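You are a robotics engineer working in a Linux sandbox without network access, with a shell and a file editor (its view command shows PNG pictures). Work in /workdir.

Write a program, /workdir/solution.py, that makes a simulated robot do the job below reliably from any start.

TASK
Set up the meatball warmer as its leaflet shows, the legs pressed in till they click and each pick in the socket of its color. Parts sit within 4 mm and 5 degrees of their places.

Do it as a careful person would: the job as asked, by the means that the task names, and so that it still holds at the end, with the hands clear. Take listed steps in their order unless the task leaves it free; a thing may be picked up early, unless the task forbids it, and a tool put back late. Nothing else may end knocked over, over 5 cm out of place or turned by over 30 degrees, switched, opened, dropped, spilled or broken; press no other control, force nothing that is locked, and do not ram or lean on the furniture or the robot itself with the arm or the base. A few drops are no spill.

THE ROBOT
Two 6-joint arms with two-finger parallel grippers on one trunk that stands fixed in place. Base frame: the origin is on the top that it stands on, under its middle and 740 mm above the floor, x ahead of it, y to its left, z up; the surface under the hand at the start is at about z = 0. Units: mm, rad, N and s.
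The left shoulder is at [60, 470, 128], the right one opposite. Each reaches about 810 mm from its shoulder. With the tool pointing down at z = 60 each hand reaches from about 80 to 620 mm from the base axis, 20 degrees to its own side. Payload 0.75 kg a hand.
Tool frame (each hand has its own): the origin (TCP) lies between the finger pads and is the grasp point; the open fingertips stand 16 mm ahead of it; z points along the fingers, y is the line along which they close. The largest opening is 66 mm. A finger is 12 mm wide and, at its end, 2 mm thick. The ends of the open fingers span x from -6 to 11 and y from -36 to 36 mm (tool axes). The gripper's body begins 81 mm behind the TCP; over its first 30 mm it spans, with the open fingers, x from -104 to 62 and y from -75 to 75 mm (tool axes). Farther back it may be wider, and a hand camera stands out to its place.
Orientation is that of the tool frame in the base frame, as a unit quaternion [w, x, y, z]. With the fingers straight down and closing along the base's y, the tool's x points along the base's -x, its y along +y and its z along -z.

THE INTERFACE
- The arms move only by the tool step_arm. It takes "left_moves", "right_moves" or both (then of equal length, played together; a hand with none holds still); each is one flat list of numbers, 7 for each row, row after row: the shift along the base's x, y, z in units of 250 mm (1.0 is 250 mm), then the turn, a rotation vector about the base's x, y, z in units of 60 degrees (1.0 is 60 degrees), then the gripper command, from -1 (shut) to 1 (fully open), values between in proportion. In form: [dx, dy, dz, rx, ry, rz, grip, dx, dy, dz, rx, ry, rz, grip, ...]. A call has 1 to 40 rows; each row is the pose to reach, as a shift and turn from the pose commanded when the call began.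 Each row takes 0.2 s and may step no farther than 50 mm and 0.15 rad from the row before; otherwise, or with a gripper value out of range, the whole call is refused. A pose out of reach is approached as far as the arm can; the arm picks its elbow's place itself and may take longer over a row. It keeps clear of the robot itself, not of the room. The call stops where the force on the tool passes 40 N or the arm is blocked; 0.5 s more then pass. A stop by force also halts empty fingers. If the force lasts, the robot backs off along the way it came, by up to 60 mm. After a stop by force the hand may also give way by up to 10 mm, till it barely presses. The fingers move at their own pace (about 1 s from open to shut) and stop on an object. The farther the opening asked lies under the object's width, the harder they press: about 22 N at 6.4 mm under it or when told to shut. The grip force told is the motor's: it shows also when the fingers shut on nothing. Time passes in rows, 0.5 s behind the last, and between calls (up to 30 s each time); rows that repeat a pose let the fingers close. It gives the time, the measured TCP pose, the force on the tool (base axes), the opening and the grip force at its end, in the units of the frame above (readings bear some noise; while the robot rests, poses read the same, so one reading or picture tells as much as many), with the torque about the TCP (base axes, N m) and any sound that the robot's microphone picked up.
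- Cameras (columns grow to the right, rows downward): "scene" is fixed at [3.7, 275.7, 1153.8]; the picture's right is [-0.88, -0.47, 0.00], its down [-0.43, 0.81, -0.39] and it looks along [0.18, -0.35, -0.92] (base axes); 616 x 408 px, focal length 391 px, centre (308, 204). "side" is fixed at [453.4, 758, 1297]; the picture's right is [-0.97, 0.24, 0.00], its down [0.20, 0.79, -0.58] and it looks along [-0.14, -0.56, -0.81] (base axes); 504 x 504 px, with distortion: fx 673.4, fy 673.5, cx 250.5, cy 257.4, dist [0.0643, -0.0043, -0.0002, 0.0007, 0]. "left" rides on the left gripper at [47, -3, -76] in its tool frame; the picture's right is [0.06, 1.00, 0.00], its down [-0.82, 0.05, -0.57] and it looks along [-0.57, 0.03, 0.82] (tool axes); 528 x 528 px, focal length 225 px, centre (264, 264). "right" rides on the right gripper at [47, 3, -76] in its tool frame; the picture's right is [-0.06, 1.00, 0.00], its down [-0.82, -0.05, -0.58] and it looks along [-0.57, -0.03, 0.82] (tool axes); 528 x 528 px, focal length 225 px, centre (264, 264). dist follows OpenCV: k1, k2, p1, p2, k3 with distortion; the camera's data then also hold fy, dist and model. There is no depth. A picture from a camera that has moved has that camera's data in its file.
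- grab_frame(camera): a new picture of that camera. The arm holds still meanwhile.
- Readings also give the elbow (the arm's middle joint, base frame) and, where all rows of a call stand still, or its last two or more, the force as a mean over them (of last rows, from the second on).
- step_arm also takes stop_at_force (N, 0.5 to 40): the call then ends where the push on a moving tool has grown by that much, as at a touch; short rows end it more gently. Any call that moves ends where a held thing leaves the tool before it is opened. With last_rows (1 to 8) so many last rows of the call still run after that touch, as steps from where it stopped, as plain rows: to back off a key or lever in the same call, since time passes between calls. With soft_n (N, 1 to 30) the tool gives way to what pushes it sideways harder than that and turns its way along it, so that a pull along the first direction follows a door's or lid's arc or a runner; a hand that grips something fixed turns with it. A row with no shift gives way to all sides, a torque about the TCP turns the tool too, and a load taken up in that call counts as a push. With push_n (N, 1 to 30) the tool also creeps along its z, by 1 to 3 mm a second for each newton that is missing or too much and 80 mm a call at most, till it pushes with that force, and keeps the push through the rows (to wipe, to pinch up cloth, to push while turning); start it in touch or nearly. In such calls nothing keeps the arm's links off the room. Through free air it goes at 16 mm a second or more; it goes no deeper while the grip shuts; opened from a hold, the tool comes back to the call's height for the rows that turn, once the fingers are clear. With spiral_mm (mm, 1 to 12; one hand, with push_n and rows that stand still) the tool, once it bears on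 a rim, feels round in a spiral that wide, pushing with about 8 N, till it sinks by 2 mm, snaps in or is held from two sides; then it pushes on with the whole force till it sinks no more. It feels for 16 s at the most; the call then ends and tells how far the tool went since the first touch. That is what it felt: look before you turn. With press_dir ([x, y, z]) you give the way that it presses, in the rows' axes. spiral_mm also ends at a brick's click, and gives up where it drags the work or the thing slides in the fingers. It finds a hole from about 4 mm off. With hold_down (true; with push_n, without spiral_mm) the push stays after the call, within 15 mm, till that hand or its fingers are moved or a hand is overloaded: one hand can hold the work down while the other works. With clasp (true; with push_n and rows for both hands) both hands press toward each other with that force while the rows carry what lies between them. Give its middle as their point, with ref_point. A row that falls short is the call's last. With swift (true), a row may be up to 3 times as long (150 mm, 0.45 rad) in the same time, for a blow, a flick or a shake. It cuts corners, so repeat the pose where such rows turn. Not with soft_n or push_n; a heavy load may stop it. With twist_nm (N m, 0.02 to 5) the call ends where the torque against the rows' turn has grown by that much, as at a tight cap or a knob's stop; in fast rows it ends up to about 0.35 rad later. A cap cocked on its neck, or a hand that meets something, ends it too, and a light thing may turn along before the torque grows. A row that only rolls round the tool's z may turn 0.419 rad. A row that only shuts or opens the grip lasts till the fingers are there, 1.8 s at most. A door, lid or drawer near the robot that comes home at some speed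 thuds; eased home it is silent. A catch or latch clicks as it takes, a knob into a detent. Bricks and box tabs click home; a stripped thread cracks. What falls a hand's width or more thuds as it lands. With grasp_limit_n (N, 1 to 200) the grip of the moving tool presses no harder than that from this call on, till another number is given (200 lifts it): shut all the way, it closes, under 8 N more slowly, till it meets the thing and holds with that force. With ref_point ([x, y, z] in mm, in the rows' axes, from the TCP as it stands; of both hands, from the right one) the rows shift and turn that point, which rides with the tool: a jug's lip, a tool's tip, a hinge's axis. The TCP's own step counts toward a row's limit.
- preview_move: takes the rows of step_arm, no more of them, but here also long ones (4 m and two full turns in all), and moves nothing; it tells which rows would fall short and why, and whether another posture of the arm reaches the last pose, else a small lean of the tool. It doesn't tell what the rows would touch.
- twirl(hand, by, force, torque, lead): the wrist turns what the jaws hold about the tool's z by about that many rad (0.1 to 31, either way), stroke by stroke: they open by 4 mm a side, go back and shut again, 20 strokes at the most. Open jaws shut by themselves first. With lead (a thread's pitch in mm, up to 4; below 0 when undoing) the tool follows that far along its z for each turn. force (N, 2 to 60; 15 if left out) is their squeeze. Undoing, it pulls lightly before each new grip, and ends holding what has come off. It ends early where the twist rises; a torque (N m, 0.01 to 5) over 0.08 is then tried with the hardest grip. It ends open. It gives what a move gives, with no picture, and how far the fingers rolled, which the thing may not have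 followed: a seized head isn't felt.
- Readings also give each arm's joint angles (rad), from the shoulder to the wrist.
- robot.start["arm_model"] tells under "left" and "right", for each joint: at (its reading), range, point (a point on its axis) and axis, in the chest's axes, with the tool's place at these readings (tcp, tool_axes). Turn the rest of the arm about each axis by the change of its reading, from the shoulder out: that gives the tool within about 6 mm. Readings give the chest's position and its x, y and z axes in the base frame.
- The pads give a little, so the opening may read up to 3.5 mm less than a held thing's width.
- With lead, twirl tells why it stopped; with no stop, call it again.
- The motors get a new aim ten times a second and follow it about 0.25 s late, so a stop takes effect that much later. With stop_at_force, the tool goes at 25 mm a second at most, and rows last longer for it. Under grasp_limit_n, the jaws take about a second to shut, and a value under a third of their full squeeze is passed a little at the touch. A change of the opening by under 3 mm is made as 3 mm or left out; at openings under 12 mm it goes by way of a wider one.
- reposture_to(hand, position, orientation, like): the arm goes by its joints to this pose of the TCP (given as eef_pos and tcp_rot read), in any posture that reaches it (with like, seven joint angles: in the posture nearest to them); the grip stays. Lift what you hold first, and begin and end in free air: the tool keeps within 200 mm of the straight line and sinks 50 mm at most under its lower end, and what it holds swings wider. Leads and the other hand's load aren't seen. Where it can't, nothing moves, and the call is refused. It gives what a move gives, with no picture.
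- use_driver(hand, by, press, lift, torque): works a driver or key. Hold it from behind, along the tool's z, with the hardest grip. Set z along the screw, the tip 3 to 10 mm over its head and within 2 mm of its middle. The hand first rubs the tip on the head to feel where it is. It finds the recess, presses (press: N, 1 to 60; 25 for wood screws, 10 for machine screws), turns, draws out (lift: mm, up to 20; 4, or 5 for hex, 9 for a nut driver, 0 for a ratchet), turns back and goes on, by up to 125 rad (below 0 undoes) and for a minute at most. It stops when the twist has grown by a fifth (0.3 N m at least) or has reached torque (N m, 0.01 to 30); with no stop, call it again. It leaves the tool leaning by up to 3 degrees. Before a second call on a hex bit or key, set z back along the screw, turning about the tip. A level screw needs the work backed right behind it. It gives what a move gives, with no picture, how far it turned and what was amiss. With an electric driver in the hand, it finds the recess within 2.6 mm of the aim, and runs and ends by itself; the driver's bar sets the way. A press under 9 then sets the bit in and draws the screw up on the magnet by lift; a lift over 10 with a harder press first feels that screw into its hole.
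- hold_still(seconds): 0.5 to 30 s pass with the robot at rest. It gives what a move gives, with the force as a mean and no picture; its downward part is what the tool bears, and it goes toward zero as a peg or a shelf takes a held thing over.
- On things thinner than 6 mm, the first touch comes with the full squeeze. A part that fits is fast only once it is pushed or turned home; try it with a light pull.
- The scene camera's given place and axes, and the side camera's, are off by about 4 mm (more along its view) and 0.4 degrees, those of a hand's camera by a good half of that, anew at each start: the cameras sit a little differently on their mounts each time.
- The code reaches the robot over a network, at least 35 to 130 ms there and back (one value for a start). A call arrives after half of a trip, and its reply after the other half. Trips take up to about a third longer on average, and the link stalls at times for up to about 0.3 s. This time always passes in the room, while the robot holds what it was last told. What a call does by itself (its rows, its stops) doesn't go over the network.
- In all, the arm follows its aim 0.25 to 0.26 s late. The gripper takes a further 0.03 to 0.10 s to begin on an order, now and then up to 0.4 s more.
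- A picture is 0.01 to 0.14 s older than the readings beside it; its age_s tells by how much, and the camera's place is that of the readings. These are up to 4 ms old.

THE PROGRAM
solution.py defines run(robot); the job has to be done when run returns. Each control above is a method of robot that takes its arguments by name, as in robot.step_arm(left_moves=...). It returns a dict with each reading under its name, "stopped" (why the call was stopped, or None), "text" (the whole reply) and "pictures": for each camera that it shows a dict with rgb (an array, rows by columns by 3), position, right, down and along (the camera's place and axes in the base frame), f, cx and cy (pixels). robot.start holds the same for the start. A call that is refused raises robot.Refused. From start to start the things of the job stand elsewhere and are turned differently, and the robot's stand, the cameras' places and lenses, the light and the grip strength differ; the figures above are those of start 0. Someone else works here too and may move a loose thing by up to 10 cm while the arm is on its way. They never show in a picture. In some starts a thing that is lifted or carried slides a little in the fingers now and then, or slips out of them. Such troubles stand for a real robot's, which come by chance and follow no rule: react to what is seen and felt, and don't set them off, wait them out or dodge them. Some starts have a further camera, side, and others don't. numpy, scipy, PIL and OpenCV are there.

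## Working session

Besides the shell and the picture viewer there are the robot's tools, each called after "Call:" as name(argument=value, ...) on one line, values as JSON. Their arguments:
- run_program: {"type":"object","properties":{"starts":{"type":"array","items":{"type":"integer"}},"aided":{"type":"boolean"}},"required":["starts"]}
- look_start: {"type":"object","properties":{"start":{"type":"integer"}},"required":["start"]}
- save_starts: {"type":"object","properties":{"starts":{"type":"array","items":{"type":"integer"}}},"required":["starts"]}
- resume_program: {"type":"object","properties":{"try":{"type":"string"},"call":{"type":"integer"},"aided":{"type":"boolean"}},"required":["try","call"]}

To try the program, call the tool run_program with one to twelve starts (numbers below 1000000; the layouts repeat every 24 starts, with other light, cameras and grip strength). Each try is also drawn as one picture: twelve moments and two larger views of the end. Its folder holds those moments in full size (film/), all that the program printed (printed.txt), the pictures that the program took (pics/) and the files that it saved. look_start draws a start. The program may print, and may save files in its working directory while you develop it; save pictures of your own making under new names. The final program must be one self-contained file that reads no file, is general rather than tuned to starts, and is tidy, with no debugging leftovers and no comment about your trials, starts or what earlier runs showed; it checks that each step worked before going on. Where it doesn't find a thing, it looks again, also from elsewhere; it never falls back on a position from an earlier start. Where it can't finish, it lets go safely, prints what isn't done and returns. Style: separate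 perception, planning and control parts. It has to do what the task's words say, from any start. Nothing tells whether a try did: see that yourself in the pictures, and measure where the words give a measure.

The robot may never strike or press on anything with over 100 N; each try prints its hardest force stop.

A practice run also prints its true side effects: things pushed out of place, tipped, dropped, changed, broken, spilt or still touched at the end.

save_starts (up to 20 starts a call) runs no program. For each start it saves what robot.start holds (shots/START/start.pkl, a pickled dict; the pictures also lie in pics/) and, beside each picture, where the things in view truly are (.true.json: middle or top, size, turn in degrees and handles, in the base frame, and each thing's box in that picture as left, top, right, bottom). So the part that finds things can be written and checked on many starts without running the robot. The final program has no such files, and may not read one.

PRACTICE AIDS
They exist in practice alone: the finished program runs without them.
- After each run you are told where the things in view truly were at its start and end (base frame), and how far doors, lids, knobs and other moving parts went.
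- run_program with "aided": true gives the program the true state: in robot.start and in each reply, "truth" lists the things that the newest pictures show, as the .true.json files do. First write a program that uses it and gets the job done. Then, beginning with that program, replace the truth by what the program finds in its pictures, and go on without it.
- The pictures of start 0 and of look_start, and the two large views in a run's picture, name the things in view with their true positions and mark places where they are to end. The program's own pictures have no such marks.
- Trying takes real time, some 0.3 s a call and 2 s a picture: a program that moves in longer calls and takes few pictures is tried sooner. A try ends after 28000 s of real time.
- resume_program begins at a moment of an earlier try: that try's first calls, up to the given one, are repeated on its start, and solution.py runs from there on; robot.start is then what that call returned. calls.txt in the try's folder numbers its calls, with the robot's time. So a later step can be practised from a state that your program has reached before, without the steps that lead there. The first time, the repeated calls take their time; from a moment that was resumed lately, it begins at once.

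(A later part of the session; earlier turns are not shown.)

```bash
cd /workdir && cat src/d_scene.py
```

```text
# --------------------------------------------------------------------------------------------
# Perception: what is where
# --------------------------------------------------------------------------------------------

@dataclass(eq=False)
class Colour:
    """Ranges of hue (degrees), saturation and brightness (the board's top has 1)."""
    name: str
    hue: tuple = (-40, 320)
    saturation: tuple = (0, 1)
    brightness: tuple = (0.4, 9)

    def fits(self, colours):
        hsv = cv2.cvtColor(colours.reshape(1, -1, 3).astype(np.float32), cv2.COLOR_RGB2HSV)[0]
        hsv[:, 0] = (hsv[:, 0] + 40) % 360 - 40
        low, high = np.array([self.hue, self.saturation, self.brightness]).T
        return ((hsv >= low) & (hsv <= high)).all(1).reshape(colours.shape[:-1])

    def share(self, views, points):
        """For sets of points, the share of their sightings that have this colour."""
        hits, seen = 0, 0.25 * points.shape[-2]
        for view in views:
            free = view.free[view.index(view.project(points))] > 0
            hits, seen = hits + (self.fits(view.colours(points)) & free).sum(-1), seen + free.sum(-1)
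        return hits / seen


RED = Colour("red", (-12, 11), (0.33, 1))
PALETTE = [RED, Colour("orange", (13, 28), (0.5, 1), (1.2, 9)), Colour("yellow", (37, 60), (0.42, 1)),
           Colour("green", (95, 145), (0.2, 1)), Colour("blue", (205, 245), (0.25, 1)),
           Colour("white", saturation=(0, 0.18), brightness=(1.85, 9))]
BROWN = Colour("brown", (12, 28), (0.56, 1), (0.3, 9))
WAX = Colour("cream", (15, 70), (0.04, 0.25), (1.4, 9))
ENAMEL = Colour("cream", (25, 60), (0.1, 0.38), (0.7, 9))
DARK = Colour("dark", saturation=(0, 0.3), brightness=(0.25, 1.1))

UPRIGHT = pose()


def lying(height):
    return pose([0, 0, height], rot_y(90 * DEG))


def axis_points(bottom, top):
    return np.c_[np.zeros((9, 2)), np.roll(np.linspace(bottom, top, 9), -4)]


@dataclass(eq=False)
class Kind:
    name: str
    shape: Shape
    symmetry: int          # how many turns about its axis leave it the same; 0 if it is round
    patch: np.ndarray      # points that show its colour
    halo: np.ndarray       # points round them that don't
    rests: tuple           # how it can lie on level ground, the likeliest way first

    def alike(self, frame):
        """The poses that can't be told from this one."""
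        return [turned(frame, angle) for angle in np.arange(0, 360, 360 / (self.symmetry or 24)) * DEG]


CUPS = Kind("candle cup", CUP, 0, disc_points(12, (5, 15), 6), disc_points(12, (33,)), (UPRIGHT,))
TEA_LIGHTS = Kind("tea light", TEA_LIGHT, 0, disc_points(20.6, (6, 14), 6), disc_points(20.6, (28,)), (UPRIGHT,))
LEGS = Kind("leg", LEG, 0, axis_points(16, 52), disc_points(34, (15,)), (UPRIGHT,))
RINGS = Kind("pot ring", RING, 3, disc_points(9, (51,), 16), disc_points(9, (30, 72)), (UPRIGHT,))
POTS = Kind("pot", POT, 2, disc_points(68, (25, 49)), disc_points(68, (66,)), (UPRIGHT,))
LIDS = Kind("lid", LID, 0, disc_points(12, (40, 53)), disc_points(9, (68,)), (UPRIGHT,))
PICKS = Kind("pick", PICK, 4, axis_points(80, 120), np.r_[disc_points(100, (14,), 6), [[0, 0, 66], [0, 0, 133]]],
             (lying(5.75),))


@dataclass(eq=False)
class Part:
    kind: Kind
    colour: Colour
    frame: np.ndarray = None     # None while its place is not known
    placed: bool = False

    def __str__(self):
        return f"{self.colour.name} {self.kind.name}" if self.kind is PICKS else self.kind.name

    @property
    def centre(self):
        return apply(self.frame, self.kind.shape.centre)


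TABLE = Shape(boxes=[((-300, -900, -50), (900, 900, 0))])
BOARD_SOLID = Shape(tubes=[(*seat, 24.4, 26.5, BOARD_TOP, 24.3) for seat in CUP_SEATS],
                    boxes=[((*-BOARD_HALF, 0), (*BOARD_HALF, BOARD_TOP))])
SOCKETS = Shape(tubes=BOARD.tubes)
TRAY_SOLID = Shape(boxes=[((*-TRAY_HALF, 0), (*TRAY_HALF, TRAY_TOP)),
                          ((TRAY_HALF[0] - 6, -TRAY_HALF[1], 0), (*TRAY_HALF, 24))])
# The leaflet and the walls, in the board's frame.
RIGHT_WALL = -624.0
LEAFLET = Shape(boxes=[((200, -215, 0), (350, 215, 480))])
ROBOT_BODY = Shape(tubes=[(0, 0, 0, 60, 0, 900)] + [(x, y, 0, radius, 0, top) for x, y, _ in SHOULDERS.values()
                                                    for radius, top in ((92, 45), (65, 170))])
WALLS = Shape(boxes=[((-900, -900, 0), (900, RIGHT_WALL, 900)), ((380, -900, 0), (900, 900, 900))])
UNSURVEYED = Shape(boxes=[((0, -700, 0), (700, 700, 95))])


def grid(*ranges):
    return np.stack(np.meshgrid(*(np.arange(*limits, dtype=float) for limits in ranges)), -1).reshape(-1, len(ranges))


def fit_flat(views, shape, outline, centre, places):
    """The best fit of a level thing, tried at places (x, y, degrees) round a frame."""
    twists = np.c_[places[:, :2], np.zeros((len(places), 3)), places[:, 2] * DEG]
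    best = twists[np.argsort(-rough_scores(views, outline, centre, twists))[:12]]
    fits = [refine(views, shape, frame, frame, spread([8, 8, 0.1], [0.01, 0.01, 3]), (3, 2, 2))
            for frame in (centre @ from_twist(twist) for twist in best)]
    return max(fits, key=lambda fit: fit.score)


def find_board(view):
    """The board's rough pose, from a picture of the whole table."""
    return fit_flat([view], BOARD, Shape(BOARD.lines[:4]), pose([330, 0, 0]),
                    grid((-120, 120, 6), (-220, 220, 6), (-12, 13, 3)))


def find_tray(views, board, outward):
    """The tray on one side of the board."""
    return fit_flat(views, TRAY, TRAY, board @ pose([0, 300 * outward, 0]),
                    grid((-60, 61, 4), (-60, 61, 4), (-8, 9, 1.5)))


def board_grey(views, board):
    """The colour that the board's bare top has in one camera's views."""
    points = apply(board, [[x, y, BOARD_TOP] for x in (-45, -25, 40, 70) for y in (-85, -70, 70, 85)])
    return np.median(np.vstack([(view.colours(points) * view.grey)[view.sees(points)] for view in views]), axis=0)


def socket_colours(views, board):
    """Which colour of the palette each pick socket has."""
    tops = [apply(board, disc_points(PICK_SOCKET_TOP, (6.5,)) + [*seat, 0]) for seat in PICK_SEATS]
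    shares = np.array([colour.share(views, np.array(tops)) for colour in PALETTE])
    return {PALETTE[row]: PICK_SEATS[column] for row, column in zip(*linear_sum_assignment(-shares))}


class Scene:
    """What is known of the table."""
    PLACES = grid((40, 600, 4), (-640, 640, 4))
    LEAST_MERIT = 0.3

    def __init__(self, calibration):
        self.calibration = calibration
        self.trays = []
        self.parts = ([Part(POTS, ENAMEL), Part(LIDS, RED), Part(RINGS, DARK)]
                      + [Part(kind, colour) for kind, colour in [(CUPS, BROWN), (TEA_LIGHTS, WAX)] * 2]
                      + [Part(LEGS, DARK) for _ in LEG_SEATS] + [Part(PICKS, colour) for colour in PALETTE])

    @property
    def board(self):
        return self.calibration.board()

    def others(self, without=None):
        return [(part.kind.shape, part.frame) for part in self.parts
                if part is not without and part.frame is not None]

    def obstacles(self, without=None):
        return ([(shape, self.board) for shape in (BOARD_SOLID, SOCKETS, LEAFLET, WALLS)]
                + [(shape, pose()) for shape in (TABLE, ROBOT_BODY)]
                + ([(TRAY_SOLID, tray) for tray in self.trays] or [(UNSURVEYED, pose())]) + self.others(without))

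    def ground(self, places):
        """The height of the table, a tray or the board at these places."""
        heights = np.zeros(len(places))
        for frame, half, top in [(self.board, BOARD_HALF, BOARD_TOP)] + [(t, TRAY_HALF, TRAY_TOP) for t in self.trays]:
            heights[(np.abs((places - frame[:2, 3]) @ frame[:2, :2]) < half).all(1)] = top
        return heights

    def register(self, view, held=()):
        """Corrects the pose of a view from over the board by what it shows of the board."""
        view.blockers = self.others() + list(held)
        fit = track([view], BOARD, self.board, spread(0.7, 0.2), tries=400, starts=2,
                    pivot=inverse(self.board) @ view.tool)
        if fit.score > 0.4:
            view.correct(self.board @ inverse(fit.frame))

    def measure(self, part, views, frame, doubt, pivot=None):
        """Fits a part near a pose; gives the fitted pose and the share of its edges that showed."""
        self._block(views, part)
        shape = part.kind.shape
        fit = track(views, shape, frame, doubt, tries=800, starts=2,
                    pivot=pose(shape.centre) if pivot is None else pivot)
        return fit.frame, fit.score

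    def identify(self, part, views, frame):
        """Like measure, for a part whose pose is known only roughly."""
        shape = part.kind.shape
        doubt, pivot = spread(3.5, 5 if shape.radius > 50 else 7), pose(shape.centre)
        leans = [np.r_[0, 0, 0, *lean, 0] for lean in spread_round(doubt[3, 3]**0.5 * 2.5, 8)]
        seeds = [frame @ from_twist(twist) for twist in about(pivot, np.array(leans))]
        self._block(views, part)
        seeds = [frame] + self._likeliest(shape, views, seeds, np.ones(8))[:2]
        frame, merit = max((self.measure(part, views, seed, doubt) for seed in seeds), key=lambda fit: fit[1])
        if part.kind.symmetry and tilt_of(frame) < 1:
            half = np.pi / part.kind.symmetry
            frame = max((turned(frame, angle) for angle in np.arange(-half, half, 3 * DEG)),
                        key=lambda option: rough_scores(views, shape, option, np.zeros((1, 6)))[0])
            frame, merit = self.measure(part, views, frame, spread(2, 2))
        return frame, merit

    def search(self, part, views, places=PLACES):
        """Looks for a part at these places; gives its likeliest pose and the merit of that."""
        self._block(views, part)
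        found = [(None, 0.0)]
        for rest in part.kind.rests:
            for frame in self._suspects(part, views, places, rest):
                frame, merit = self.identify(part, views, frame)
                if self._vacant(part, frame):
                    support = min(1, len(self.showing(part, views, frame)) / 2)
                    found.append((frame, merit * support * np.sqrt(self.colour_share(part, views, frame))))
        return max(found, key=lambda option: option[1])

    def colour_share(self, part, views, frame):
        return part.colour.share(views, apply(frame, part.kind.patch))

    def showing(self, part, views, frame):
        """The views that have a good part of it in sight, from nearby."""
        self._block(views, part)
        points = apply(frame, part.kind.patch)
        return [view for view in views if view.sees(points).mean() > 0.5
                and np.linalg.norm(points[0] - view.camera[:3, 3]) < 480]

    def _block(self, views, part):
        for view in views:
            view.blockers = self.others(part) + [(SOCKETS, self.board)]

    def _vacant(self, part, frame):
        """Whether the part could be there, without reaching into anything."""
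        points = apply(frame, np.r_[part.kind.patch, part.kind.shape.skin])
        centre = apply(frame, part.kind.shape.centre)
        return all((shape.distance(apply(inverse(other), points)) < -depth).mean() < 0.08
                   and np.linalg.norm(apply(other, shape.centre) - centre) > 5
                   for things, depth in ((self.others(part), 1.5), (self.obstacles(part), 6))
                   for shape, other in things)

    def _suspects(self, part, views, places, rest, count=3):
        """The poses at which the part's colour and edges show best."""
        kind = part.kind
        patch, halo = apply(rest, kind.patch), apply(rest, kind.halo)
        marks = np.c_[places, self.ground(places) + patch[0, 2]]
        marks = marks[part.colour.share(views, marks[:, None]) > 0.3]
        for shape, frame in self.obstacles(part):
            marks = marks[shape.distance(apply(inverse(frame), marks)) > 0]
        options, headings = [], np.arange(0, 360, 360 if abs(rest[2, 2]) > 0.9 else 15) * DEG
        for angle in headings if len(marks) else []:
            inside, outside = (marks[:, None] + (points - patch[0]) @ rot_z(angle).T for points in (patch, halo))
            contrast = part.colour.share(views, inside) - 0.6 * part.colour.share(views, outside)
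            for _ in range(4 + 36 // len(headings)):
                best = contrast.argmax()
                options.append((contrast[best], pose(marks[best], rot_z(angle)) @ shifted(rest, -patch[0])))
                contrast[np.linalg.norm(marks - marks[best], axis=1) < 16] = -1
        options.sort(key=lambda option: -option[0])
        options = list(islice((option for option in options if option[0] > 0.15 and self._vacant(part, option[1])
                               and self.showing(part, views, option[1])), 30))
        return self._likeliest(kind.shape, views, *zip(*[option[::-1] for option in options]))[:count] if options else []

    @staticmethod
    def _likeliest(shape, views, frames, weights):
        """The frames, in the order of how well the shape lies on edges near them."""
        twists = about(pose(shape.centre), np.random.default_rng(0).normal(size=(200, 6)) @ spread(3, 5)**0.5)
        scores = [weight * rough_scores(views, shape, frame, twists).max() for frame, weight in zip(frames, weights)]
        return [frames[index] for index in np.argsort(scores)[::-1]]
```

```bash
cd /workdir && cat src/e_planning.py
```

```text
# --------------------------------------------------------------------------------------------
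# Planning
# --------------------------------------------------------------------------------------------

SIDES = ("left", "right")
OTHER_SIDE = {"left": "right", "right": "left"}
OUTWARD = {"left": 1, "right": -1}
FOREARM_SHAPE = Shape(tubes=[(0, 0, 0, 40, -30, FOREARM)])
FOREARM_SPHERES = np.array([[0, 0, z, 36] for z in range(0, 301, 50)])
LINE_OF_SIGHT = unit(np.array([-0.09, 0, 1]))    # through the middle of a hand camera's free field
FAR = 40.0


class Trouble(Exception):
    """A step did not go as planned."""


class NoWay(Trouble):
    """An arm can't get to where it is wanted."""


@dataclass(eq=False)
class Grasp:
    tool: np.ndarray     # in the part's frame
    width: float
    hover: float         # how far the hand comes down onto it
    cost: float = 0.0
    margin: float = 6.0  # between the part and each finger on the way down

    @property
    def opening(self):
        return self.width + 2 * self.margin


def pinch(middle, lowest, lean, radius=0.0, yaw=0.0):
    """A tool pose whose pads centre on a height and whose tips reach down to another.

    The fingers close along a line through the part's axis, on a spot at this radius from it.
    """
    depth = (middle - lowest - 5 * abs(np.sin(lean * DEG))) / np.cos(lean * DEG)
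    return (pose(axes=rot_z(yaw * DEG)) @ pose([0, radius, middle], tool_axes(0, lean * DEG))
            @ pose([0.085 * depth - 3.6, 0, depth - 16.2]))


def rim_grasps(middle, lowest, radius, yaws, width, hover, leans):
    return [Grasp(pinch(middle, lowest, lean, radius * side, yaw + 90 * side), width, hover, abs(lean - 10) / 60)
            for side, yaw, lean in product((-1, 1), yaws, leans)]


GRASPS = {
    CUPS: [Grasp(pinch(10.5, 6, lean), 45.6, 26, abs(lean - 5) / 40 + (6 - margin) / 6, margin)
           for lean in (-25, -12, 0, 12, 25) for margin in (6, 3.5)],
    TEA_LIGHTS: [Grasp(pinch(16.5, 11.5, lean), 37.8, 26, abs(lean - 5) / 40 + (6 - margin) / 6, margin)
                 for lean in (-25, -12, 0, 12, 25) for margin in (6, 3.5)],
    LEGS: [Grasp(pinch(48, 36, lean), 14.8, 50, abs(lean - 12) / 30) for lean in (0, 12, 24)],
    RINGS: rim_grasps(5.5, 1.8, 51.3, (30, 45, 60, 75, 90), 17.8, 28, (-10, 0, 10, 20, 30)),
    POTS: rim_grasps(58, 45, 56.4, (45, 60, 75, 90, 105, 120, 135), 2.8, 42, (-10, 0, 10, 20, 30)),
    LIDS: [Grasp(pinch(36, 27, lean), 27.6, 34, abs(lean - 25) / 60) for lean in (10, 25, 40)],
    PICKS: [Grasp(inverse(lying(5.75)) @ pose([88, 0, 0]) @ pinch(6.5, 1.8, lean, yaw=yaw), 11.5, 30, 0)
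            for yaw, lean in product((0, 180), (-45, -40, -35, -20, 0, 20, 30, 40))],
}


@dataclass
class Seat:
    """Where a part is to be set down."""
    frame: np.ndarray
    depth: float = 0.0      # how far it sinks in from where it first meets the seat
    clicks: bool = False
    final: bool = True

    def error(self, kind, frame):
        """How far a pose is off, as the largest share of what is allowed."""
        nearest = min(kind.alike(self.frame), key=lambda option: np.linalg.norm(option - frame))
        turn = np.arccos(min(1, frame[:3, 2] @ nearest[:3, 2]))
        if kind.symmetry and kind is not PICKS:
            turn = np.linalg.norm(to_twist(inverse(nearest) @ frame)[3:])
        shift = apply(frame, kind.shape.centre) - apply(nearest, kind.shape.centre)
        return max(np.hypot(*shift[:2]) / 3.2, abs(shift[2]) / 2, turn / (4 * DEG))


@dataclass
class Move:
    grasp: Grasp
    start: np.ndarray
    end: np.ndarray
    cost: float

    @property
    def hover(self):
        tool = self.start @ self.grasp.tool
        return shifted(tool, way_up(tool) * self.grasp.hover)


def dots(points):
    """Spheres of no size."""
    return np.c_[points, np.zeros(len(points))]


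def loaded_spheres(width, shape, frame):
    """The hand's spheres, and points for a part that it holds."""
    return np.r_[hand_spheres(width), dots(apply(frame, shape.skin))]


def way_up(tool):
    """The direction nearest to up in which the fingers slide past what lies between them."""
    return unit(UP - tool[2, 1] * tool[:3, 1])


def gaps_to(tools, spheres, obstacles):
    """The gap between spheres that ride on the tool and each obstacle, at each tool pose."""
    tools = np.array(tools)
    points = (spheres[:, :3] @ tools[:, :3, :3].transpose(0, 2, 1) + tools[:, None, :3, 3]).reshape(-1, 3)
    radii = np.tile(spheres[:, 3], len(tools))
    gaps = np.full((len(obstacles), len(points)), FAR)
    for row, (shape, frame) in zip(gaps, obstacles):
        near = np.linalg.norm(points - apply(frame, shape.centre), axis=1) < shape.radius + radii + FAR
        if near.any():
            row[near] = np.minimum(shape.distance(apply(inverse(frame), points[near])) - radii[near], FAR)
    return gaps.reshape(len(obstacles), len(tools), -1).min(2)


def clearance(tools, spheres, obstacles):
    return gaps_to(tools, spheres, obstacles).min(0)


class Planner:
    """Chooses grasps, viewpoints and routes that the arms reach and that touch nothing."""
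    TRAVEL_GAP = 14.0
    AWKWARD = 12.0

    def __init__(self, scene, calibration, arms):
        self.scene, self.calibration, self.arms = scene, calibration, arms

    def obstacles(self, side, without=None):
        other = self.arms[OTHER_SIDE[side]]
        return self.scene.obstacles(without) + [(hand_shape(MAX_OPENING), other.tool),
                                                (FOREARM_SHAPE, forearm_frame(other.side, other.joints))]

    def room(self, side, tool):
        """How far a pose keeps the joints from their limits, the arm from the trunk and the elbow from the wall."""
        joints, board = self.calibration.joints(side, tool), self.scene.board
        elbow = SHOULDERS[side] + rot_z(joints[0])[:, 0] * UPPER_ARM[2] * np.sin(joints[1])
        return min(joint_room(joints), 2 * (WAIST_INWARD + joints[0] * OUTWARD[side]),
                   ((elbow - board[:3, 3]) @ board[:3, 1] - RIGHT_WALL - 45) / 100)

    def handholds(self, side, part, frame, grasp):
        """The ways to have a grasp on a part at a pose, as (cost, the part's pose), the cheapest first."""
        options, tools = [], []
        for option in part.kind.alike(frame):
            tool = option @ grasp.tool
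            way = [shifted(tool, way_up(tool) * grasp.hover * share) for share in (0, 0.3, 1)]
            room = min(self.room(side, way[0]), self.room(side, way[-1])) if tool[2, 2] < -0.2 else 0
            if room > 0.03:
                turn = wrap(heading(-tool[:3, 0]) - heading(tool[:3, 3] - SHOULDERS[side]))
                options.append((3 * max(0, 0.3 - room) + 0.12 * abs(turn), option))
                tools += way
        if not options:
            return []
        gaps = gaps_to(tools, hand_spheres(grasp.opening), self.scene.obstacles(part))
        gaps = gaps.reshape(len(gaps), -1, 3).min(2).T
        return sorted(((cost + (1.5 / (gap + 0.5)).sum(), option) for (cost, option), gap in zip(options, gaps)
                       if gap.min() > 0.3), key=lambda option: option[0])

    def moves(self, side, part, start, end):
        """The ways for one arm to take a part from one pose to another, the cheapest first."""
        moves = []
        for grasp in GRASPS[part.kind]:
            takes = self.handholds(side, part, start, grasp)
            puts = self.handholds(side, part, end, grasp) if takes else []
            moves += [Move(grasp, frame, puts[0][1], grasp.cost + cost + puts[0][0])
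                      for cost, frame in takes[:8:2] if puts]
        return sorted(moves, key=lambda move: move.cost)

    def plan(self, part, seat):
        """An arm, its ways to move a part, and where to: the seat, or a place to take it anew from."""
        options = [(moves[0].cost, side, moves, seat) for side in SIDES
                   if (moves := self.moves(side, part, part.frame, seat.frame))]
        if not any(cost < self.AWKWARD for cost, *_ in options):
            options += self._detours(part, seat)
        for _, side, moves, target in sorted(options, key=lambda option: option[0]):
            moves = list(islice((move for move in moves[:12] if self._has_route(side, part, move)), 4))
            if moves:
                return side, moves, target
        raise Trouble(f"no grasp takes the {part} to its place")

    def _detours(self, part, seat):
        """Options that lay the part down somewhere, for the same or the other arm to take it anew."""
        rests = list(self.free_rests(part))
        for first, second in product(SIDES, SIDES):
            takes = [grasp for grasp in GRASPS[part.kind] if self.handholds(first, part, part.frame, grasp)]
            puts = [grasp for grasp in GRASPS[part.kind] if self.handholds(second, part, seat.frame, grasp)]
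            for frame in self._handiest(part, rests, (first, takes), (second, puts)) if takes and puts else []:
                there, onward = self.moves(first, part, part.frame, frame), self.moves(second, part, frame, seat.frame)
                if any(self._has_route(second, part, move) for move in onward[:2]):
                    yield there[0].cost + onward[0].cost + 3, first, there, Seat(frame, final=False)

    def _has_route(self, side, part, move):
        start, end = (raised(frame @ move.grasp.tool, 25) for frame in (move.start, move.end))
        spheres = loaded_spheres(move.grasp.width, part.kind.shape, inverse(move.grasp.tool))
        return any(self.routes(side, start, end, spheres, self.scene.obstacles(part)))

    def free_rests(self, part):
        """Poses in which a part could lie on the table or a tray, clear of everything else."""
        shape, others = part.kind.shape, self.scene.others(part)
        for rest, place in product(part.kind.rests[:1], grid((150, 500, 25), (-420, 421, 30))):
            for angle in np.arange(0, 360, 360 if abs(rest[2, 2]) > 0.9 else 30) * DEG:
                frame = pose(axes=rot_z(angle)) @ rest
                frame = shifted(frame, [*(place - apply(frame, shape.centre)[:2]), 0])
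                outline = apply(frame, shape.skin)
                heights = self.scene.ground(np.vstack([outline[:, :2] + step for step in spread_round(10, 4)]))
                frame = raised(frame, heights[0])
                if heights.max() == heights.min() < BOARD_TOP and clearance([frame], dots(shape.skin), others) > 20:
                    yield frame

    def _handiest(self, part, rests, *hands, count=8):
        """The rests at which each of the hands has one of its grasps at the least cost."""
        def cost(frame):
            total = 0
            for side, grasps in hands:
                total += min((grasp.cost + cost for grasp in grasps if total < np.inf
                              for cost, _ in self.handholds(side, part, frame, grasp)), default=np.inf)
            return total

        def in_reach(frame):
            return all(np.linalg.norm(apply(frame, part.kind.shape.centre) - SHOULDERS[side]) < 640
                       for side, _ in hands)
        options = sorted(((cost(frame), frame) for frame in rests if in_reach(frame)), key=lambda option: option[0])
        return [frame for cost, frame in options[:count] if cost < np.inf]

    def routes(self, side, start, end, spheres, obstacles, floor=0):
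        """Lists of strokes (up, across and down) from one pose to another that stay clear, the plainest first."""
        ends = np.array([start, end])
        end_gaps = clearance(ends, spheres, obstacles)
        beside = clearance([raised(tool, 200) for tool in ends], spheres, obstacles)
        least_room = min(0, self.room(side, start), self.room(side, end)) - 0.03
        for heights, sweep in self._sweeps(side, max(floor, ends[:, 2, 3].min())):
            over_start, over_end = (raised(tool, max(0, height - tool[2, 3])) for tool, height in zip(ends, heights))
            if min(self.room(side, over_start), self.room(side, over_end)) < least_room:
                continue
            strokes = [straight(start, over_start), sweep(over_start, over_end), straight(over_end, end)]
            up, across, down = ([stroke(0)] + waypoints(stroke, 25, 0.2) for stroke in strokes)
            away = np.linalg.norm(np.array(across)[:, None, :2, 3] - ends[:, :2, 3], axis=2)
            needed = np.r_[np.full(len(up), min(end_gaps[0] - 1.5, 4)),
                           np.minimum((beside - 1.5 + 0.2 * away).min(1), self.TRAVEL_GAP),
                           np.full(len(down), min(end_gaps[1] - 1.5, 4))]
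            tools = up + across + down
            if (all(self.room(side, tool) > least_room for tool in across[::2])
                    and (clearance(tools, spheres, obstacles) > needed).all()
                    and self._arm_follows(side, tools, obstacles)):
                yield strokes

    def viewpoints(self, side, target, distance, obstacles, cost):
        """Tool poses that show a point to the hand camera, the cheapest first."""
        radial = heading(target - SHOULDERS[side])
        offset = self.calibration.mounts[side][:3, 3] + distance * LINE_OF_SIGHT
        options = []
        for turn, lean in product(np.arange(-120, 121, 30) * DEG, np.arange(-30, 61, 15) * DEG):
            axes = tool_axes(radial + turn, lean)
            tool = pose(target - axes @ offset, axes)
            room = self.room(side, tool)
            if room > 0.05:
                options.append((cost(tool) + 0.15 * abs(turn) + max(0, 0.25 - room), tool))
        tools = [tool for _, tool in sorted(options, key=lambda option: option[0])]
        gaps = clearance(tools, hand_spheres(MAX_OPENING), obstacles) if tools else []
        return [tool for tool, gap in zip(tools, gaps) if gap > 20]

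    def _arm_follows(self, side, tools, obstacles):
        """Whether the joints run smoothly through these poses, and the forearm stays clear."""
        joints = [self.calibration.joints(side, tool) for tool in tools]
        things = [obstacle for obstacle in obstacles if obstacle[0] is not ROBOT_BODY]
        return (np.abs(np.diff(joints, axis=0)).max() < 0.55
                and clearance([forearm_frame(side, angles) for angles in joints], FOREARM_SPHERES, things).min() > 10)

    def _sweeps(self, side, lowest):
        """Ways across with the heights of their ends: straight, by the joints, and then ever wider bows."""
        def by_joints(start, end, bow=0.0):
            first, last = (self.calibration.joints(side, tool) for tool in (start, end))
            return lambda share: self.calibration.tool(side, first + share * (last - first) + bow * np.sin(np.pi * share))
        for sweep, height in product((straight, by_joints), (0, 12, 25, 40, 60, 85, 115, 150, 200, 260)):
            yield [lowest + height] * 2, sweep
        random = np.random.default_rng(0)
        for width in np.linspace(0.3, 1, 150):
            yield (lowest + 160 * width * random.random(2),
                   partial(by_joints, bow=width * random.normal([0, -0.15, 0, 0, 0, 0], [0.15, 0.2, 0.25, 0.2, 0.3, 0.2])))
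```

```bash
cd /workdir && cat src/f_control.py
```

```text
# --------------------------------------------------------------------------------------------
# Control
# --------------------------------------------------------------------------------------------

def reading_pose(reading, side):
    w, x, y, z = reading[f"{side}_tcp_rot"]
    return pose(reading[f"{side}_eef_pos"], Rotation.from_quat([x, y, z, w]).as_matrix())


class Arm:
    """Moves one tool to true poses, in spite of the friction and the sag of its joints.

    Friction makes each joint trail its aim by a fixed slack, so the aim is put ahead by that much
    whenever a joint has to move. What remains is taken up by reckoning the aim anew from the readings.
    """
    SAG = np.array([0, 0.45, 0.45, 0, 0, 0]) * DEG
    LEAST_MOVE = 0.04 * DEG
    FAST, CARRYING, SLOW = (34, 0.12), (24, 0.09), (5, 0.03)

    def __init__(self, robot, side, calibration):
        self.robot, self.side, self.calibration = robot, side, calibration
        self.reading = robot.start
        self.aim = self.joints + self.SAG
        self.opening = self.width

    @property
    def joints(self):
        return solve_joints(self.side, reading_pose(self.reading, self.side))

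    @property
    def tool(self):
        return self.calibration.tool(self.side, self.joints)

    @property
    def width(self):
        return self.reading[f"{self.side}_width"]

    def slack(self, joints):
        reach = np.linalg.norm((forward(self.side, joints)[:3, 3] - SHOULDERS[self.side])[:2])
        return np.array([0.12, np.clip(0.0014 * reach, 0.3, 0.75), 0.36, 0.13, 0.15, 0.14]) * DEG

    def follow(self, strokes, pace, rest=0, touching=False, **options):
        """Runs along strokes; touching says that the tool may be held back at their end."""
        tools = [tool for stroke in strokes for tool in waypoints(stroke, *pace)]
        aims, moved, lead = self._aims(tools)
        self._play(aims + aims[-1:] * rest, **options)
        if not touching:
            joints, slack = self.joints, self.slack(self.joints)
            reckoned = np.where(moved, joints + lead, np.clip(self.aim, joints - slack, joints + slack))
            self.aim = self.aim + (1 if len(aims) > 5 else 0.7) * (reckoned - self.aim)

    def go(self, tool, **options):
        self.follow([straight(self.tool, tool)], self.SLOW, **options)

    def home_in(self, target, way, point, tolerance):
        """Comes down a line to a pose in shrinking steps, till a point of the tool is near enough to the line."""
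        height = (self.tool[:3, 3] - target[:3, 3]) @ way
        if height > 12:
            self.go(shifted(target, way * 8))
        for height in (4, 2.4, 1.4, 0.6, 0, -0.4):
            self.go(shifted(target, way * height))
            miss = apply(self.tool, point) - apply(target, point)
            if height < 3 and np.linalg.norm(np.cross(miss, way)) < tolerance:
                return

    def relax(self):
        """Ends any push of the tool on what it touches."""
        self._play([self.joints])

    def grip(self, opening, **options):
        self.opening = opening
        self._play([self.aim], **options)

    def preview(self, strokes):
        """What the robot says about following these strokes."""
        tools = [tool for stroke in strokes for tool in waypoints(stroke, 80, 0.4)] or [self.tool]
        try:
            return self.robot.preview_move(**self._rows([self.calibration.joints(self.side, tool)
                                                         for tool in tools[-40:]]))["text"]
        except self.robot.Refused:
            return ""

    def picture(self):
        return self.robot.grab_frame(camera=self.side)["pictures"][self.side]

    def _aims(self, tools):
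        anchor = self.joints
        lead, moved, aims = self.aim - anchor, np.zeros(6, bool), [self.aim]
        for tool in tools:
            goal = self.calibration.joints(self.side, tool)
            moves = np.abs(goal - anchor) > self.LEAST_MOVE
            lead = np.where(moves, np.sign(goal - anchor) * self.slack(goal), lead)
            anchor, moved = np.where(moves, goal, anchor), moved | moves
            steps = steps_between(self._commanded(aims[-1]), self._commanded(anchor + lead), 46, 0.14)
            aims += list(np.linspace(aims[-1], anchor + lead, int(steps) + 2)[1:])
        return aims[1:] or aims, moved, lead

    def _commanded(self, aim):
        return forward(self.side, aim - self.SAG)

    def _rows(self, aims):
        start, rows = self._commanded(self.aim), []
        for tool in map(self._commanded, aims):
            rows += [*(tool[:3, 3] - start[:3, 3]) / 250,
                     *rotation_vector(tool[:3, :3] @ start[:3, :3].T) / (60 * DEG),
                     np.clip(2 * self.opening / MAX_OPENING - 1, -1, 1)]
        return {f"{self.side}_moves": [float(value) for value in rows]}

    def _play(self, aims, **options):
        for batch in np.array_split(aims, (len(aims) + 39) // 40):
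            self.reading = self.robot.step_arm(**self._rows(batch), **options)
            self.aim = batch[-1]
            if self.reading["stopped"] or "out of reach" in self.reading["text"]:
                self.aim = self.joints + self.SAG
                raise Trouble(f"the {self.side} arm was stopped ({self.reading['stopped'] or 'out of reach'})")
```

```bash
cd /workdir && cat src/g_job.py; cat hooks.py; cat wrap.py
```

```text
# --------------------------------------------------------------------------------------------
# The job
# --------------------------------------------------------------------------------------------

PADS = pose([3, 0, 10])      # in the tool's frame


@dataclass
class Load:
    """A part in the fingers."""
    part: Part
    grasp: Grasp
    frame: np.ndarray        # in the tool's frame


class Job:
    ATTEMPTS = 6

    def __init__(self, robot):
        self.robot = robot
        self.calibration = Calibration({side: inverse(reading_pose(robot.start, side))
                                        @ camera_pose(robot.start["pictures"][side]) for side in SIDES})
        self.arms = {side: Arm(robot, side, self.calibration) for side in SIDES}
        self.scene = Scene(self.calibration)
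        self.planner = Planner(self.scene, self.calibration, self.arms)
        self.arm = self.arms["left"]      # the one at work; the other is parked
        self.load = None
        self.greys = {side: np.ones(3) for side in SIDES}
        self.sockets = {}

    # ---- getting about

    def travel(self, ends, rest=1, beyond=None):
        """Goes to the first of these tool poses that there is a way to, and on from to the pose beyond it."""
        arm, load = self.arm, self.load
        spheres = loaded_spheres(arm.width, load.part.kind.shape, load.frame) if load else hand_spheres(arm.width)
        obstacles = self.planner.obstacles(arm.side)
        for index, end in enumerate(ends[:24]):
            onward = [straight(end, beyond[index])] if beyond else []
            for strokes in islice(self.planner.routes(arm.side, arm.tool, end, spheres, obstacles), 0, 9, 3):
                verdict = arm.preview(strokes + onward)
                if "short" not in verdict:
                    arm.follow(strokes, Arm.CARRYING if load else Arm.FAST, rest)
                    return index
                if "no clear posture" in verdict:
                    break
        raise NoWay(f"the {arm.side} arm finds no way")

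    def park(self):
        self.travel([pose([290, 440 * OUTWARD[self.arm.side], 230], DOWN)], rest=0)

    def use(self, side):
        if side != self.arm.side:
            self.park()
            self.arm = self.arms[side]

    # ---- looking

    def look(self):
        arm = self.arm
        view = self.calibration.view(arm.side, arm.picture(), arm.width)
        view.grey = self.greys[arm.side]
        if flat_distance(view.tool, self.scene.board) < 200:
            held = [(self.load.part.kind.shape, view.tool @ self.load.frame)] if self.load else []
            self.scene.register(view, held)
        return view

    def tour(self, stops):
        """Shows points to the hand camera and pauses at each; stops are (point, distance, yaw, lean)."""
        side = self.arm.side
        for target, distance, yaw, lean in stops:
            wanted = tool_axes(heading(target - SHOULDERS[side]) + yaw * DEG, lean * DEG)
            try:
                self.travel(self.planner.viewpoints(side, target, distance, self.planner.obstacles(side),
                                                    lambda tool: 3 * np.linalg.norm(tool[:3, :3] - wanted)))
            except NoWay:
                continue
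            yield

    def calibrate(self):
        arm, pictures, readings = self.arm, [], []
        target = apply(self.scene.board, [0, 20 * OUTWARD[arm.side], 20])
        for _ in self.tour((target, *stop) for stop in ((290, 0, 15), (220, -60, 0), (200, -60, 40), (240, 0, 55),
                                                        (190, 0, 20), (260, 60, 40), (200, 80, 10))):
            pictures.append(arm.picture())
            readings.append(reading_pose(arm.reading, arm.side))
        self.calibration.fit_mount(arm.side, pictures, readings)
        found = sum(self.calibration.learn(self.calibration.view(arm.side, picture, arm.width))
                    for picture in pictures)
        if found < 4:
            raise Trouble(f"the {arm.side} camera does not find the board")
        views = [self.calibration.view(arm.side, picture, arm.width) for picture in pictures]
        self.greys[arm.side] = board_grey(views, self.scene.board)
        for view in views:
            view.grey = self.greys[arm.side]
        return views

    def survey(self):
        """Views of the arm's side of the table."""
        outward = OUTWARD[self.arm.side]
        stops = [(np.array([x, y * outward, 10]), 290, yaw * outward, 5) for x, y, yaw in
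                 ((420, 230, 30), (280, 220, 30), (150, 260, 0), (140, 340, 30), (210, 460, 0), (300, 430, 0),
                  (430, 430, 0))]
        return [self.look() for _ in self.tour(stops)]

    def inspect(self, target, distance):
        """Two views of a point from different sides."""
        views = [self.look() for _ in self.tour((target, distance, yaw, 25) for yaw in (-40, 40))]
        if not views:
            raise NoWay(f"the {self.arm.side} arm finds no viewpoint")
        return views

    def find(self, parts, views, places=Scene.PLACES):
        for part in parts:
            frame, merit = self.scene.search(part, views, places)
            part.frame = frame if merit > Scene.LEAST_MERIT else None

    def prepare(self):
        board = find_board(View(self.robot.start["pictures"]["scene"]))
        self.calibration.expect_board(board.frame)
        self.arm = self.arms["right"]
        board_views, views = [], {}
        for side in SIDES:
            self.use(side)
            board_views += self.calibrate()
        self.sockets = socket_colours(board_views, self.scene.board)
        for side in SIDES:
            self.use(side)
            views[side] = self.survey()
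        self.scene.trays = [find_tray(views[side], self.scene.board, OUTWARD[side]).frame for side in SIDES]
        for side in SIDES:
            self.find([part for part in self.scene.parts if (part.kind in (POTS, LIDS, RINGS)) == (side == "left")],
                      views[side])

    def locate(self, part):
        """Measures a part from nearby, and searches for it if it is not where it was."""
        if part.frame is None:
            raise Trouble(f"the {part} is not found")
        centre = part.centre
        if np.linalg.norm(centre - SHOULDERS[self.arm.side]) > 650:
            self.use(OTHER_SIDE[self.arm.side])
        if self.arm.opening < MAX_OPENING:
            self.arm.grip(MAX_OPENING)
        views = self.inspect(centre, 135 + part.kind.shape.radius)
        frame, merit = self.scene.identify(part, views, part.frame)
        if merit < Scene.LEAST_MERIT + 0.1:
            views = self.inspect(centre, 290)
            self.find([part], views, centre[:2] + grid((-130, 131, 4), (-130, 131, 4)))
            raise Trouble(f"the {part} is not where it was")
        part.frame = frame
        return views

    # ---- taking and putting

    def take(self, part, moves, views):
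        """Grasps a part in the first of these ways that there is a route to, and lifts it."""
        arm = self.arm
        move = moves[self.travel([move.hover for move in moves],
                                 beyond=[move.start @ move.grasp.tool for move in moves])]
        grasp, view = move.grasp, self.look()
        views = [earlier for earlier in views if earlier.side == arm.side] + [view]
        seen, _ = self.scene.measure(part, views, move.start, spread(1.5, 3))
        if self.scene.measure(part, [view], seen, spread(0.7, 0.7))[1] < Scene.LEAST_MERIT:
            raise Trouble(f"the {part} has been moved")
        part.frame = seen
        tool = inverse(view.correction) @ seen @ grasp.tool
        arm.grip(grasp.opening)
        arm.home_in(shifted(tool, way_up(tool) * 7), way_up(tool), PADS[:3, 3], 1.2)
        arm.go(shifted(tool, way_up(tool) * 2.5))
        arm.go(tool)
        arm.grip(0)
        if not self.grips(grasp):
            self.let_go(grasp)
            raise Trouble(f"the fingers missed the {part}")
        frame = inverse(view.correction @ arm.tool) @ seen
        frame[1, 3] = inverse(grasp.tool)[1, 3]
        self.load, part.frame = Load(part, grasp, frame), None
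        arm.go(raised(arm.tool, 20))

    def grips(self, grasp):
        return -4.5 < self.arm.width - grasp.width < 2.5 and self.arm.width > 0.3

    def let_go(self, grasp):
        arm = self.arm
        if self.load:
            self.load.part.frame, self.load = arm.tool @ self.load.frame, None
        arm.relax()
        arm.grip(grasp.opening)
        arm.go(shifted(arm.tool, way_up(arm.tool) * (grasp.hover + 15)))

    def measure_load(self):
        """Looks how the part lies in the fingers; gives the view."""
        load, view = self.load, self.look()
        fits = [self.scene.measure(load.part, [view], view.tool @ load.frame, doubt, inverse(load.frame) @ PADS)
                for doubt in (spread([0.7, 0.4, 0.7], [0.8, 1.5, 0.8]), spread([3, 0.6, 3], [2, 8, 2]))]
        frame, merit = fits[int(fits[1][1] > fits[0][1] + 0.03)]
        if merit > Scene.LEAST_MERIT:
            load.frame = inverse(view.tool) @ frame
        return view

    def put(self, seat):
        """Sets the part in the fingers down on a seat."""
        arm, load = self.arm, self.load
        part, grasp = load.part, load.grasp
        held = Grasp(inverse(load.frame), grasp.width, grasp.hover, margin=grasp.margin)
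        goals = [frame for _, frame in self.planner.handholds(arm.side, part, seat.frame, held)
                 or self.planner.handholds(arm.side, part, seat.frame, grasp)]
        goal = goals[self.travel([raised(goal, seat.depth + 16) @ inverse(load.frame) for goal in goals])]
        for _ in range(3):
            view = self.measure_load()
            seated = inverse(view.correction) @ goal @ inverse(load.frame)
            arm.home_in(raised(seated, seat.depth + 2), UP, load.frame[:3, 3], 0.6)
            if self.lower(seated, seat):
                break
            arm.go(raised(seated, seat.depth + 16))
        else:
            raise Trouble(f"the {part} does not go into its place")
        if seat.clicks:
            self.press(seated)
        self.let_go(grasp)

    def lower(self, seated, seat):
        """Sinks the part into its seat; tells whether it went in."""
        last = 4 if seat.clicks else -1.2
        for height in np.linspace(seat.depth + 2, last, int((seat.depth + 2 - last) / 6) + 2)[1:]:
            self.arm.go(raised(seated, height), touching=True)
            if self.arm.tool[2, 3] - seated[2, 3] > max(height, 0) + 2.5:
                return False
        return True

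    def press(self, seated):
        arm = self.arm
        for height in np.arange(0, -31, -3):
            arm.go(raised(seated, height), touching=True)
            if "click" in arm.reading["text"]:
                break

    # ---- the steps

    def assemble(self, part, seat):
        """Brings a part into its seat and makes sure that it is there."""
        for _ in range(self.ATTEMPTS):
            try:
                views = self.locate(part)
                if seat.error(part.kind, part.frame) < 1:
                    part.placed = True
                    return
                side, moves, target = self.planner.plan(part, seat)
                if side != self.arm.side:
                    self.use(side)
                    views = self.locate(part)
                self.take(part, moves, views)
                self.put(target)
            except Trouble as trouble:
                print(trouble)
                if self.load:
                    self.let_go(self.load.grasp)
        raise Trouble(f"the {part} is not in its place")

    def next_part(self, kind, colour=None):
        return next(part for part in self.scene.parts
                    if part.kind is kind and not part.placed and colour in (None, part.colour))

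    def seat(self, place, height, depth, clicks=False):
        return Seat(self.scene.board @ pose([*place, height]), depth, clicks)

    def place_of(self, part):
        return apply(inverse(self.scene.board), part.frame[:3, 3])[:2]

    def set_up(self):
        def fit(kind, seat, colour=None):
            part = self.next_part(kind, colour)
            self.assemble(part, seat)
            return part

        cups = [fit(CUPS, self.seat(place, 21, 3.3)) for place in CUP_SEATS]
        for cup in cups:
            fit(TEA_LIGHTS, self.seat(self.place_of(cup), 25.3, 9.3))
        for place in sorted(LEG_SEATS, key=lambda place: -place[1]):
            fit(LEGS, self.seat(place, 23.9, 10.5, clicks=True))
        ring = fit(RINGS, self.seat((0, 0), 86.4, 8))
        pot = fit(POTS, self.seat(self.place_of(ring), 86.4, 9))
        fit(LIDS, self.seat(self.place_of(pot), 148.4, 7))
        for colour, place in self.sockets.items():
            fit(PICKS, self.seat(place, 22, 26.5), colour)


def run(robot):
    job = Job(robot)
    try:
        job.prepare()
        job.set_up()
    except Trouble as trouble:
        print(f"Not done: {trouble}.")
    job.park()
def _bf(job,f): 
    t=_tw(inverse(job.scene.board)@f); return t
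def _tilt(f): return f[:2,2]/DEG
_hook(Arm,'home_in',lambda r,n,s,t,way,p,tol: trace('    home_in',n,apply(s.tool,p)-apply(t,p),_tw(inverse(t)@s.tool)[3:]))
_hook(Job,'calibrate',lambda r,n,s: trace('calibrated',s.arm.side,s.calibration.values[:2],s.calibration.values[s.calibration.SLICES[s.arm.side]][:6]/DEG))
_hook(Job,'travel',lambda r,n,s,e,*x,**k: r and trace('    travel option',r))
_hook(Job,'find',lambda r,n,s,P,*a: trace('found',' '.join('%s%s'%(str(p).split()[-1],None if p.frame is None else p.centre.round()) for p in P)))
_hook(Scene,'register',lambda r,n,s,v,*a: trace('      register',v.tool[:3,3]-(inverse(v.correction)@v.tool)[:3,3],_tw(v.correction)[3:]))
def _meas(r,n,s,p,V,f,*a):
    if _NOW.get('quiet'): return
    d=_tw(inverse(f)@r[0]); trace('      measure',p,len(V),'merit',float(r[1]),'moved',apply(r[0],p.kind.shape.centre)-apply(f,p.kind.shape.centre),d[3:])
_hook(Scene,'measure',_meas)
_s=Scene.search
def _search(s,p,*a):
    _NOW['quiet']=1; r=_s(s,p,*a); _NOW['quiet']=0; trace('  search',p,float(r[1])); return r
Scene.search=_search
_hook(Job,'locate',lambda r,n,s,p: trace('LOCATED',p,s.arm.side,apply(inverse(s.scene.board),p.frame[:3,3]),'tilt',_tilt(p.frame),'yaw',float(heading((inverse(s.scene.board)@p.frame)[:,0])/DEG)))
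_hook(Planner,'plan',lambda r,n,s,p,seat: trace('  plan',r[0],float(r[1][0].cost),'grasp',GRASPS[p.kind].index(r[1][0].grasp),'to',r[2].frame[:3,3],r[2].frame[:3,2],'q',s.calibration.joints(r[0],r[1][0].start@r[1][0].grasp.tool)))
_hook(Job,'take',lambda r,n,s,p,*a: trace('  TAKEN',p,'width',float(s.arm.width),'in hand',_tw(s.load.frame@s.load.grasp.tool)))
_hook(Job,'grips',lambda r,n,s,g: trace('    grips',r,float(s.arm.width)))
_hook(Job,'measure_load',lambda r,n,s: trace('    load',_tw(inverse(PADS)@s.load.frame@s.load.grasp.tool@PADS),'width',float(s.arm.width),'q',s.arm.joints))
_hook(Job,'lower',lambda r,n,s,t,seat: trace('    lower',r,n,apply(s.arm.tool,s.load.frame[:3,3])-apply(t,s.load.frame[:3,3]),'F',np.array(s.arm.reading[s.arm.side+'_force'])))
_hook(Job,'press',lambda r,n,s,t: trace('    press',n,s.arm.tool[:3,3]-t[:3,3],'F',np.array(s.arm.reading[s.arm.side+'_force'])))
_hook(Job,'put',lambda r,n,s,seat: trace('  PUT'))
_hook(Job,'assemble',lambda r,n,s,p,seat: trace('DONE',p,float(seat.error(p.kind,p.frame))))

_DUMP=[]
_m=Scene.measure
def _measure(s,p,V,f,d,pivot=None):
    r=_m(s,p,V,f,d,pivot)
    if not _NOW.get('quiet'): _dump(s,p,V,f,d,pivot,r)
    return r
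def _dump(s,p,V,f,d,pivot,r):
    _DUMP.append(dict(n=_NOW['n'],part=str(p),index=s.parts.index(p),prior=f,doubt=d,pivot=pivot,frame=r[0],merit=r[1],board=s.board,frames=[q.frame for q in s.parts],trays=s.trays,views=[dict(n=v.n,camera=v.camera,tool=v.tool,opening=v.opening,grey=v.grey,side=v.side,correction=v.correction) for v in V]))
Scene.measure=_measure
_v=Calibration.view
def _view(s,side,picture,opening):
    v=_v(s,side,picture,opening); v.n=_NOW['n']; v.opening=opening; return v
Calibration.view=_view

_a=Job.assemble
def _assemble(s,p,seat):
    try: _a(s,p,seat)
    except Trouble as e:
        print('FAILED',e); p.placed=True
        if p.frame is None or p.kind in (LEGS,RINGS,POTS): raise
Job.assemble=_assemble
Job.ATTEMPTS=4
_i=Scene.identify
def _identify(s,p,V,f):
    q=_NOW.get('quiet'); _NOW['quiet']=1; r=_i(s,p,V,f); _NOW['quiet']=q
    if not q: _meas(r,0,s,p,V,f); _dump(s,p,V,f,None,None,r)
    return r
Scene.identify=_identify


# ---- development wrapper ----
import pickle as _pk, time as _time, traceback as _tb
_TRACE=[]
_NOW={'clock':0,'n':0,'truth':None}
np.set_printoptions(suppress=True,linewidth=200,precision=1)
def trace(*a):
    _TRACE.append('%4d %6.1f '%(_NOW['n'],_NOW['clock'])+' '.join(('%.2f'%x if isinstance(x,float) else str(x)) for x in a))
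    if _NOW.get('echo'): print(_TRACE[-1])
def _tw(f): return to_twist(f)/np.r_[1,1,1,DEG,DEG,DEG]
def _pack(r):
    r=dict(r)
    if r.get('pictures'): r['pictures']={k:dict(p,rgb=cv2.imencode('.png',np.asarray(p['rgb']))[1]) for k,p in r['pictures'].items()}
    return r
class _Rec:
    def __init__(s,robot): s._r=robot; s.start=robot.start; s.Refused=robot.Refused; s.log=[('start',{},_pack(robot.start))]; _NOW['truth']=robot.start.get('truth')
    def __getattr__(s,name):
        def call(**kw):
            _NOW['n']+=1
            try: r=getattr(s._r,name)(**kw)
            except s.Refused as e: s.log.append((name,kw,{'refused':str(e)})); trace('REFUSED',name,str(e)[:200]); raise
            s.log.append((name,kw,_pack(r))); _NOW['clock']=r.get('clock',_NOW['clock'])
            if name=='grab_frame' and r.get('truth'): _NOW['truth']=r['truth']
            if name!='grab_frame':
                extra=[l for l in r['text'].split('\n') if not l.startswith(('clock','left_','right_','chest','left joints','right joints','every row'))]
                if extra: trace(name,'|'.join(extra)[:260 if name!='preview_move' else 110])
            return r
        return call
def _hook(owner,name,after):
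    if not hasattr(owner,name): return
    f=getattr(owner,name)
    def g(*a,**k):
        n=_NOW['n']
        try: r=f(*a,**k)
        except Trouble as e: trace('TROUBLE in',name,e); raise
        after(r,_NOW['n']-n,*a,**k); return r
    setattr(owner,name,g)
exec(_HOOKS)
_run=run
def run(robot):
    rec=_Rec(robot); t=_time.time()
    try: _run(rec)
    except Exception: trace(_tb.format_exc()); print(_tb.format_exc()[-700:])
    finally:
        if not _NOW.get('echo'):
            trace('end; real',_time.time()-t,'cpu',_time.process_time())
            open('trace.txt','w').write('\n'.join(_TRACE)+'\n'); _pk.dump(rec.log,open('log.pkl','wb')); _pk.dump(_DUMP,open('dump.pkl','wb'))
```

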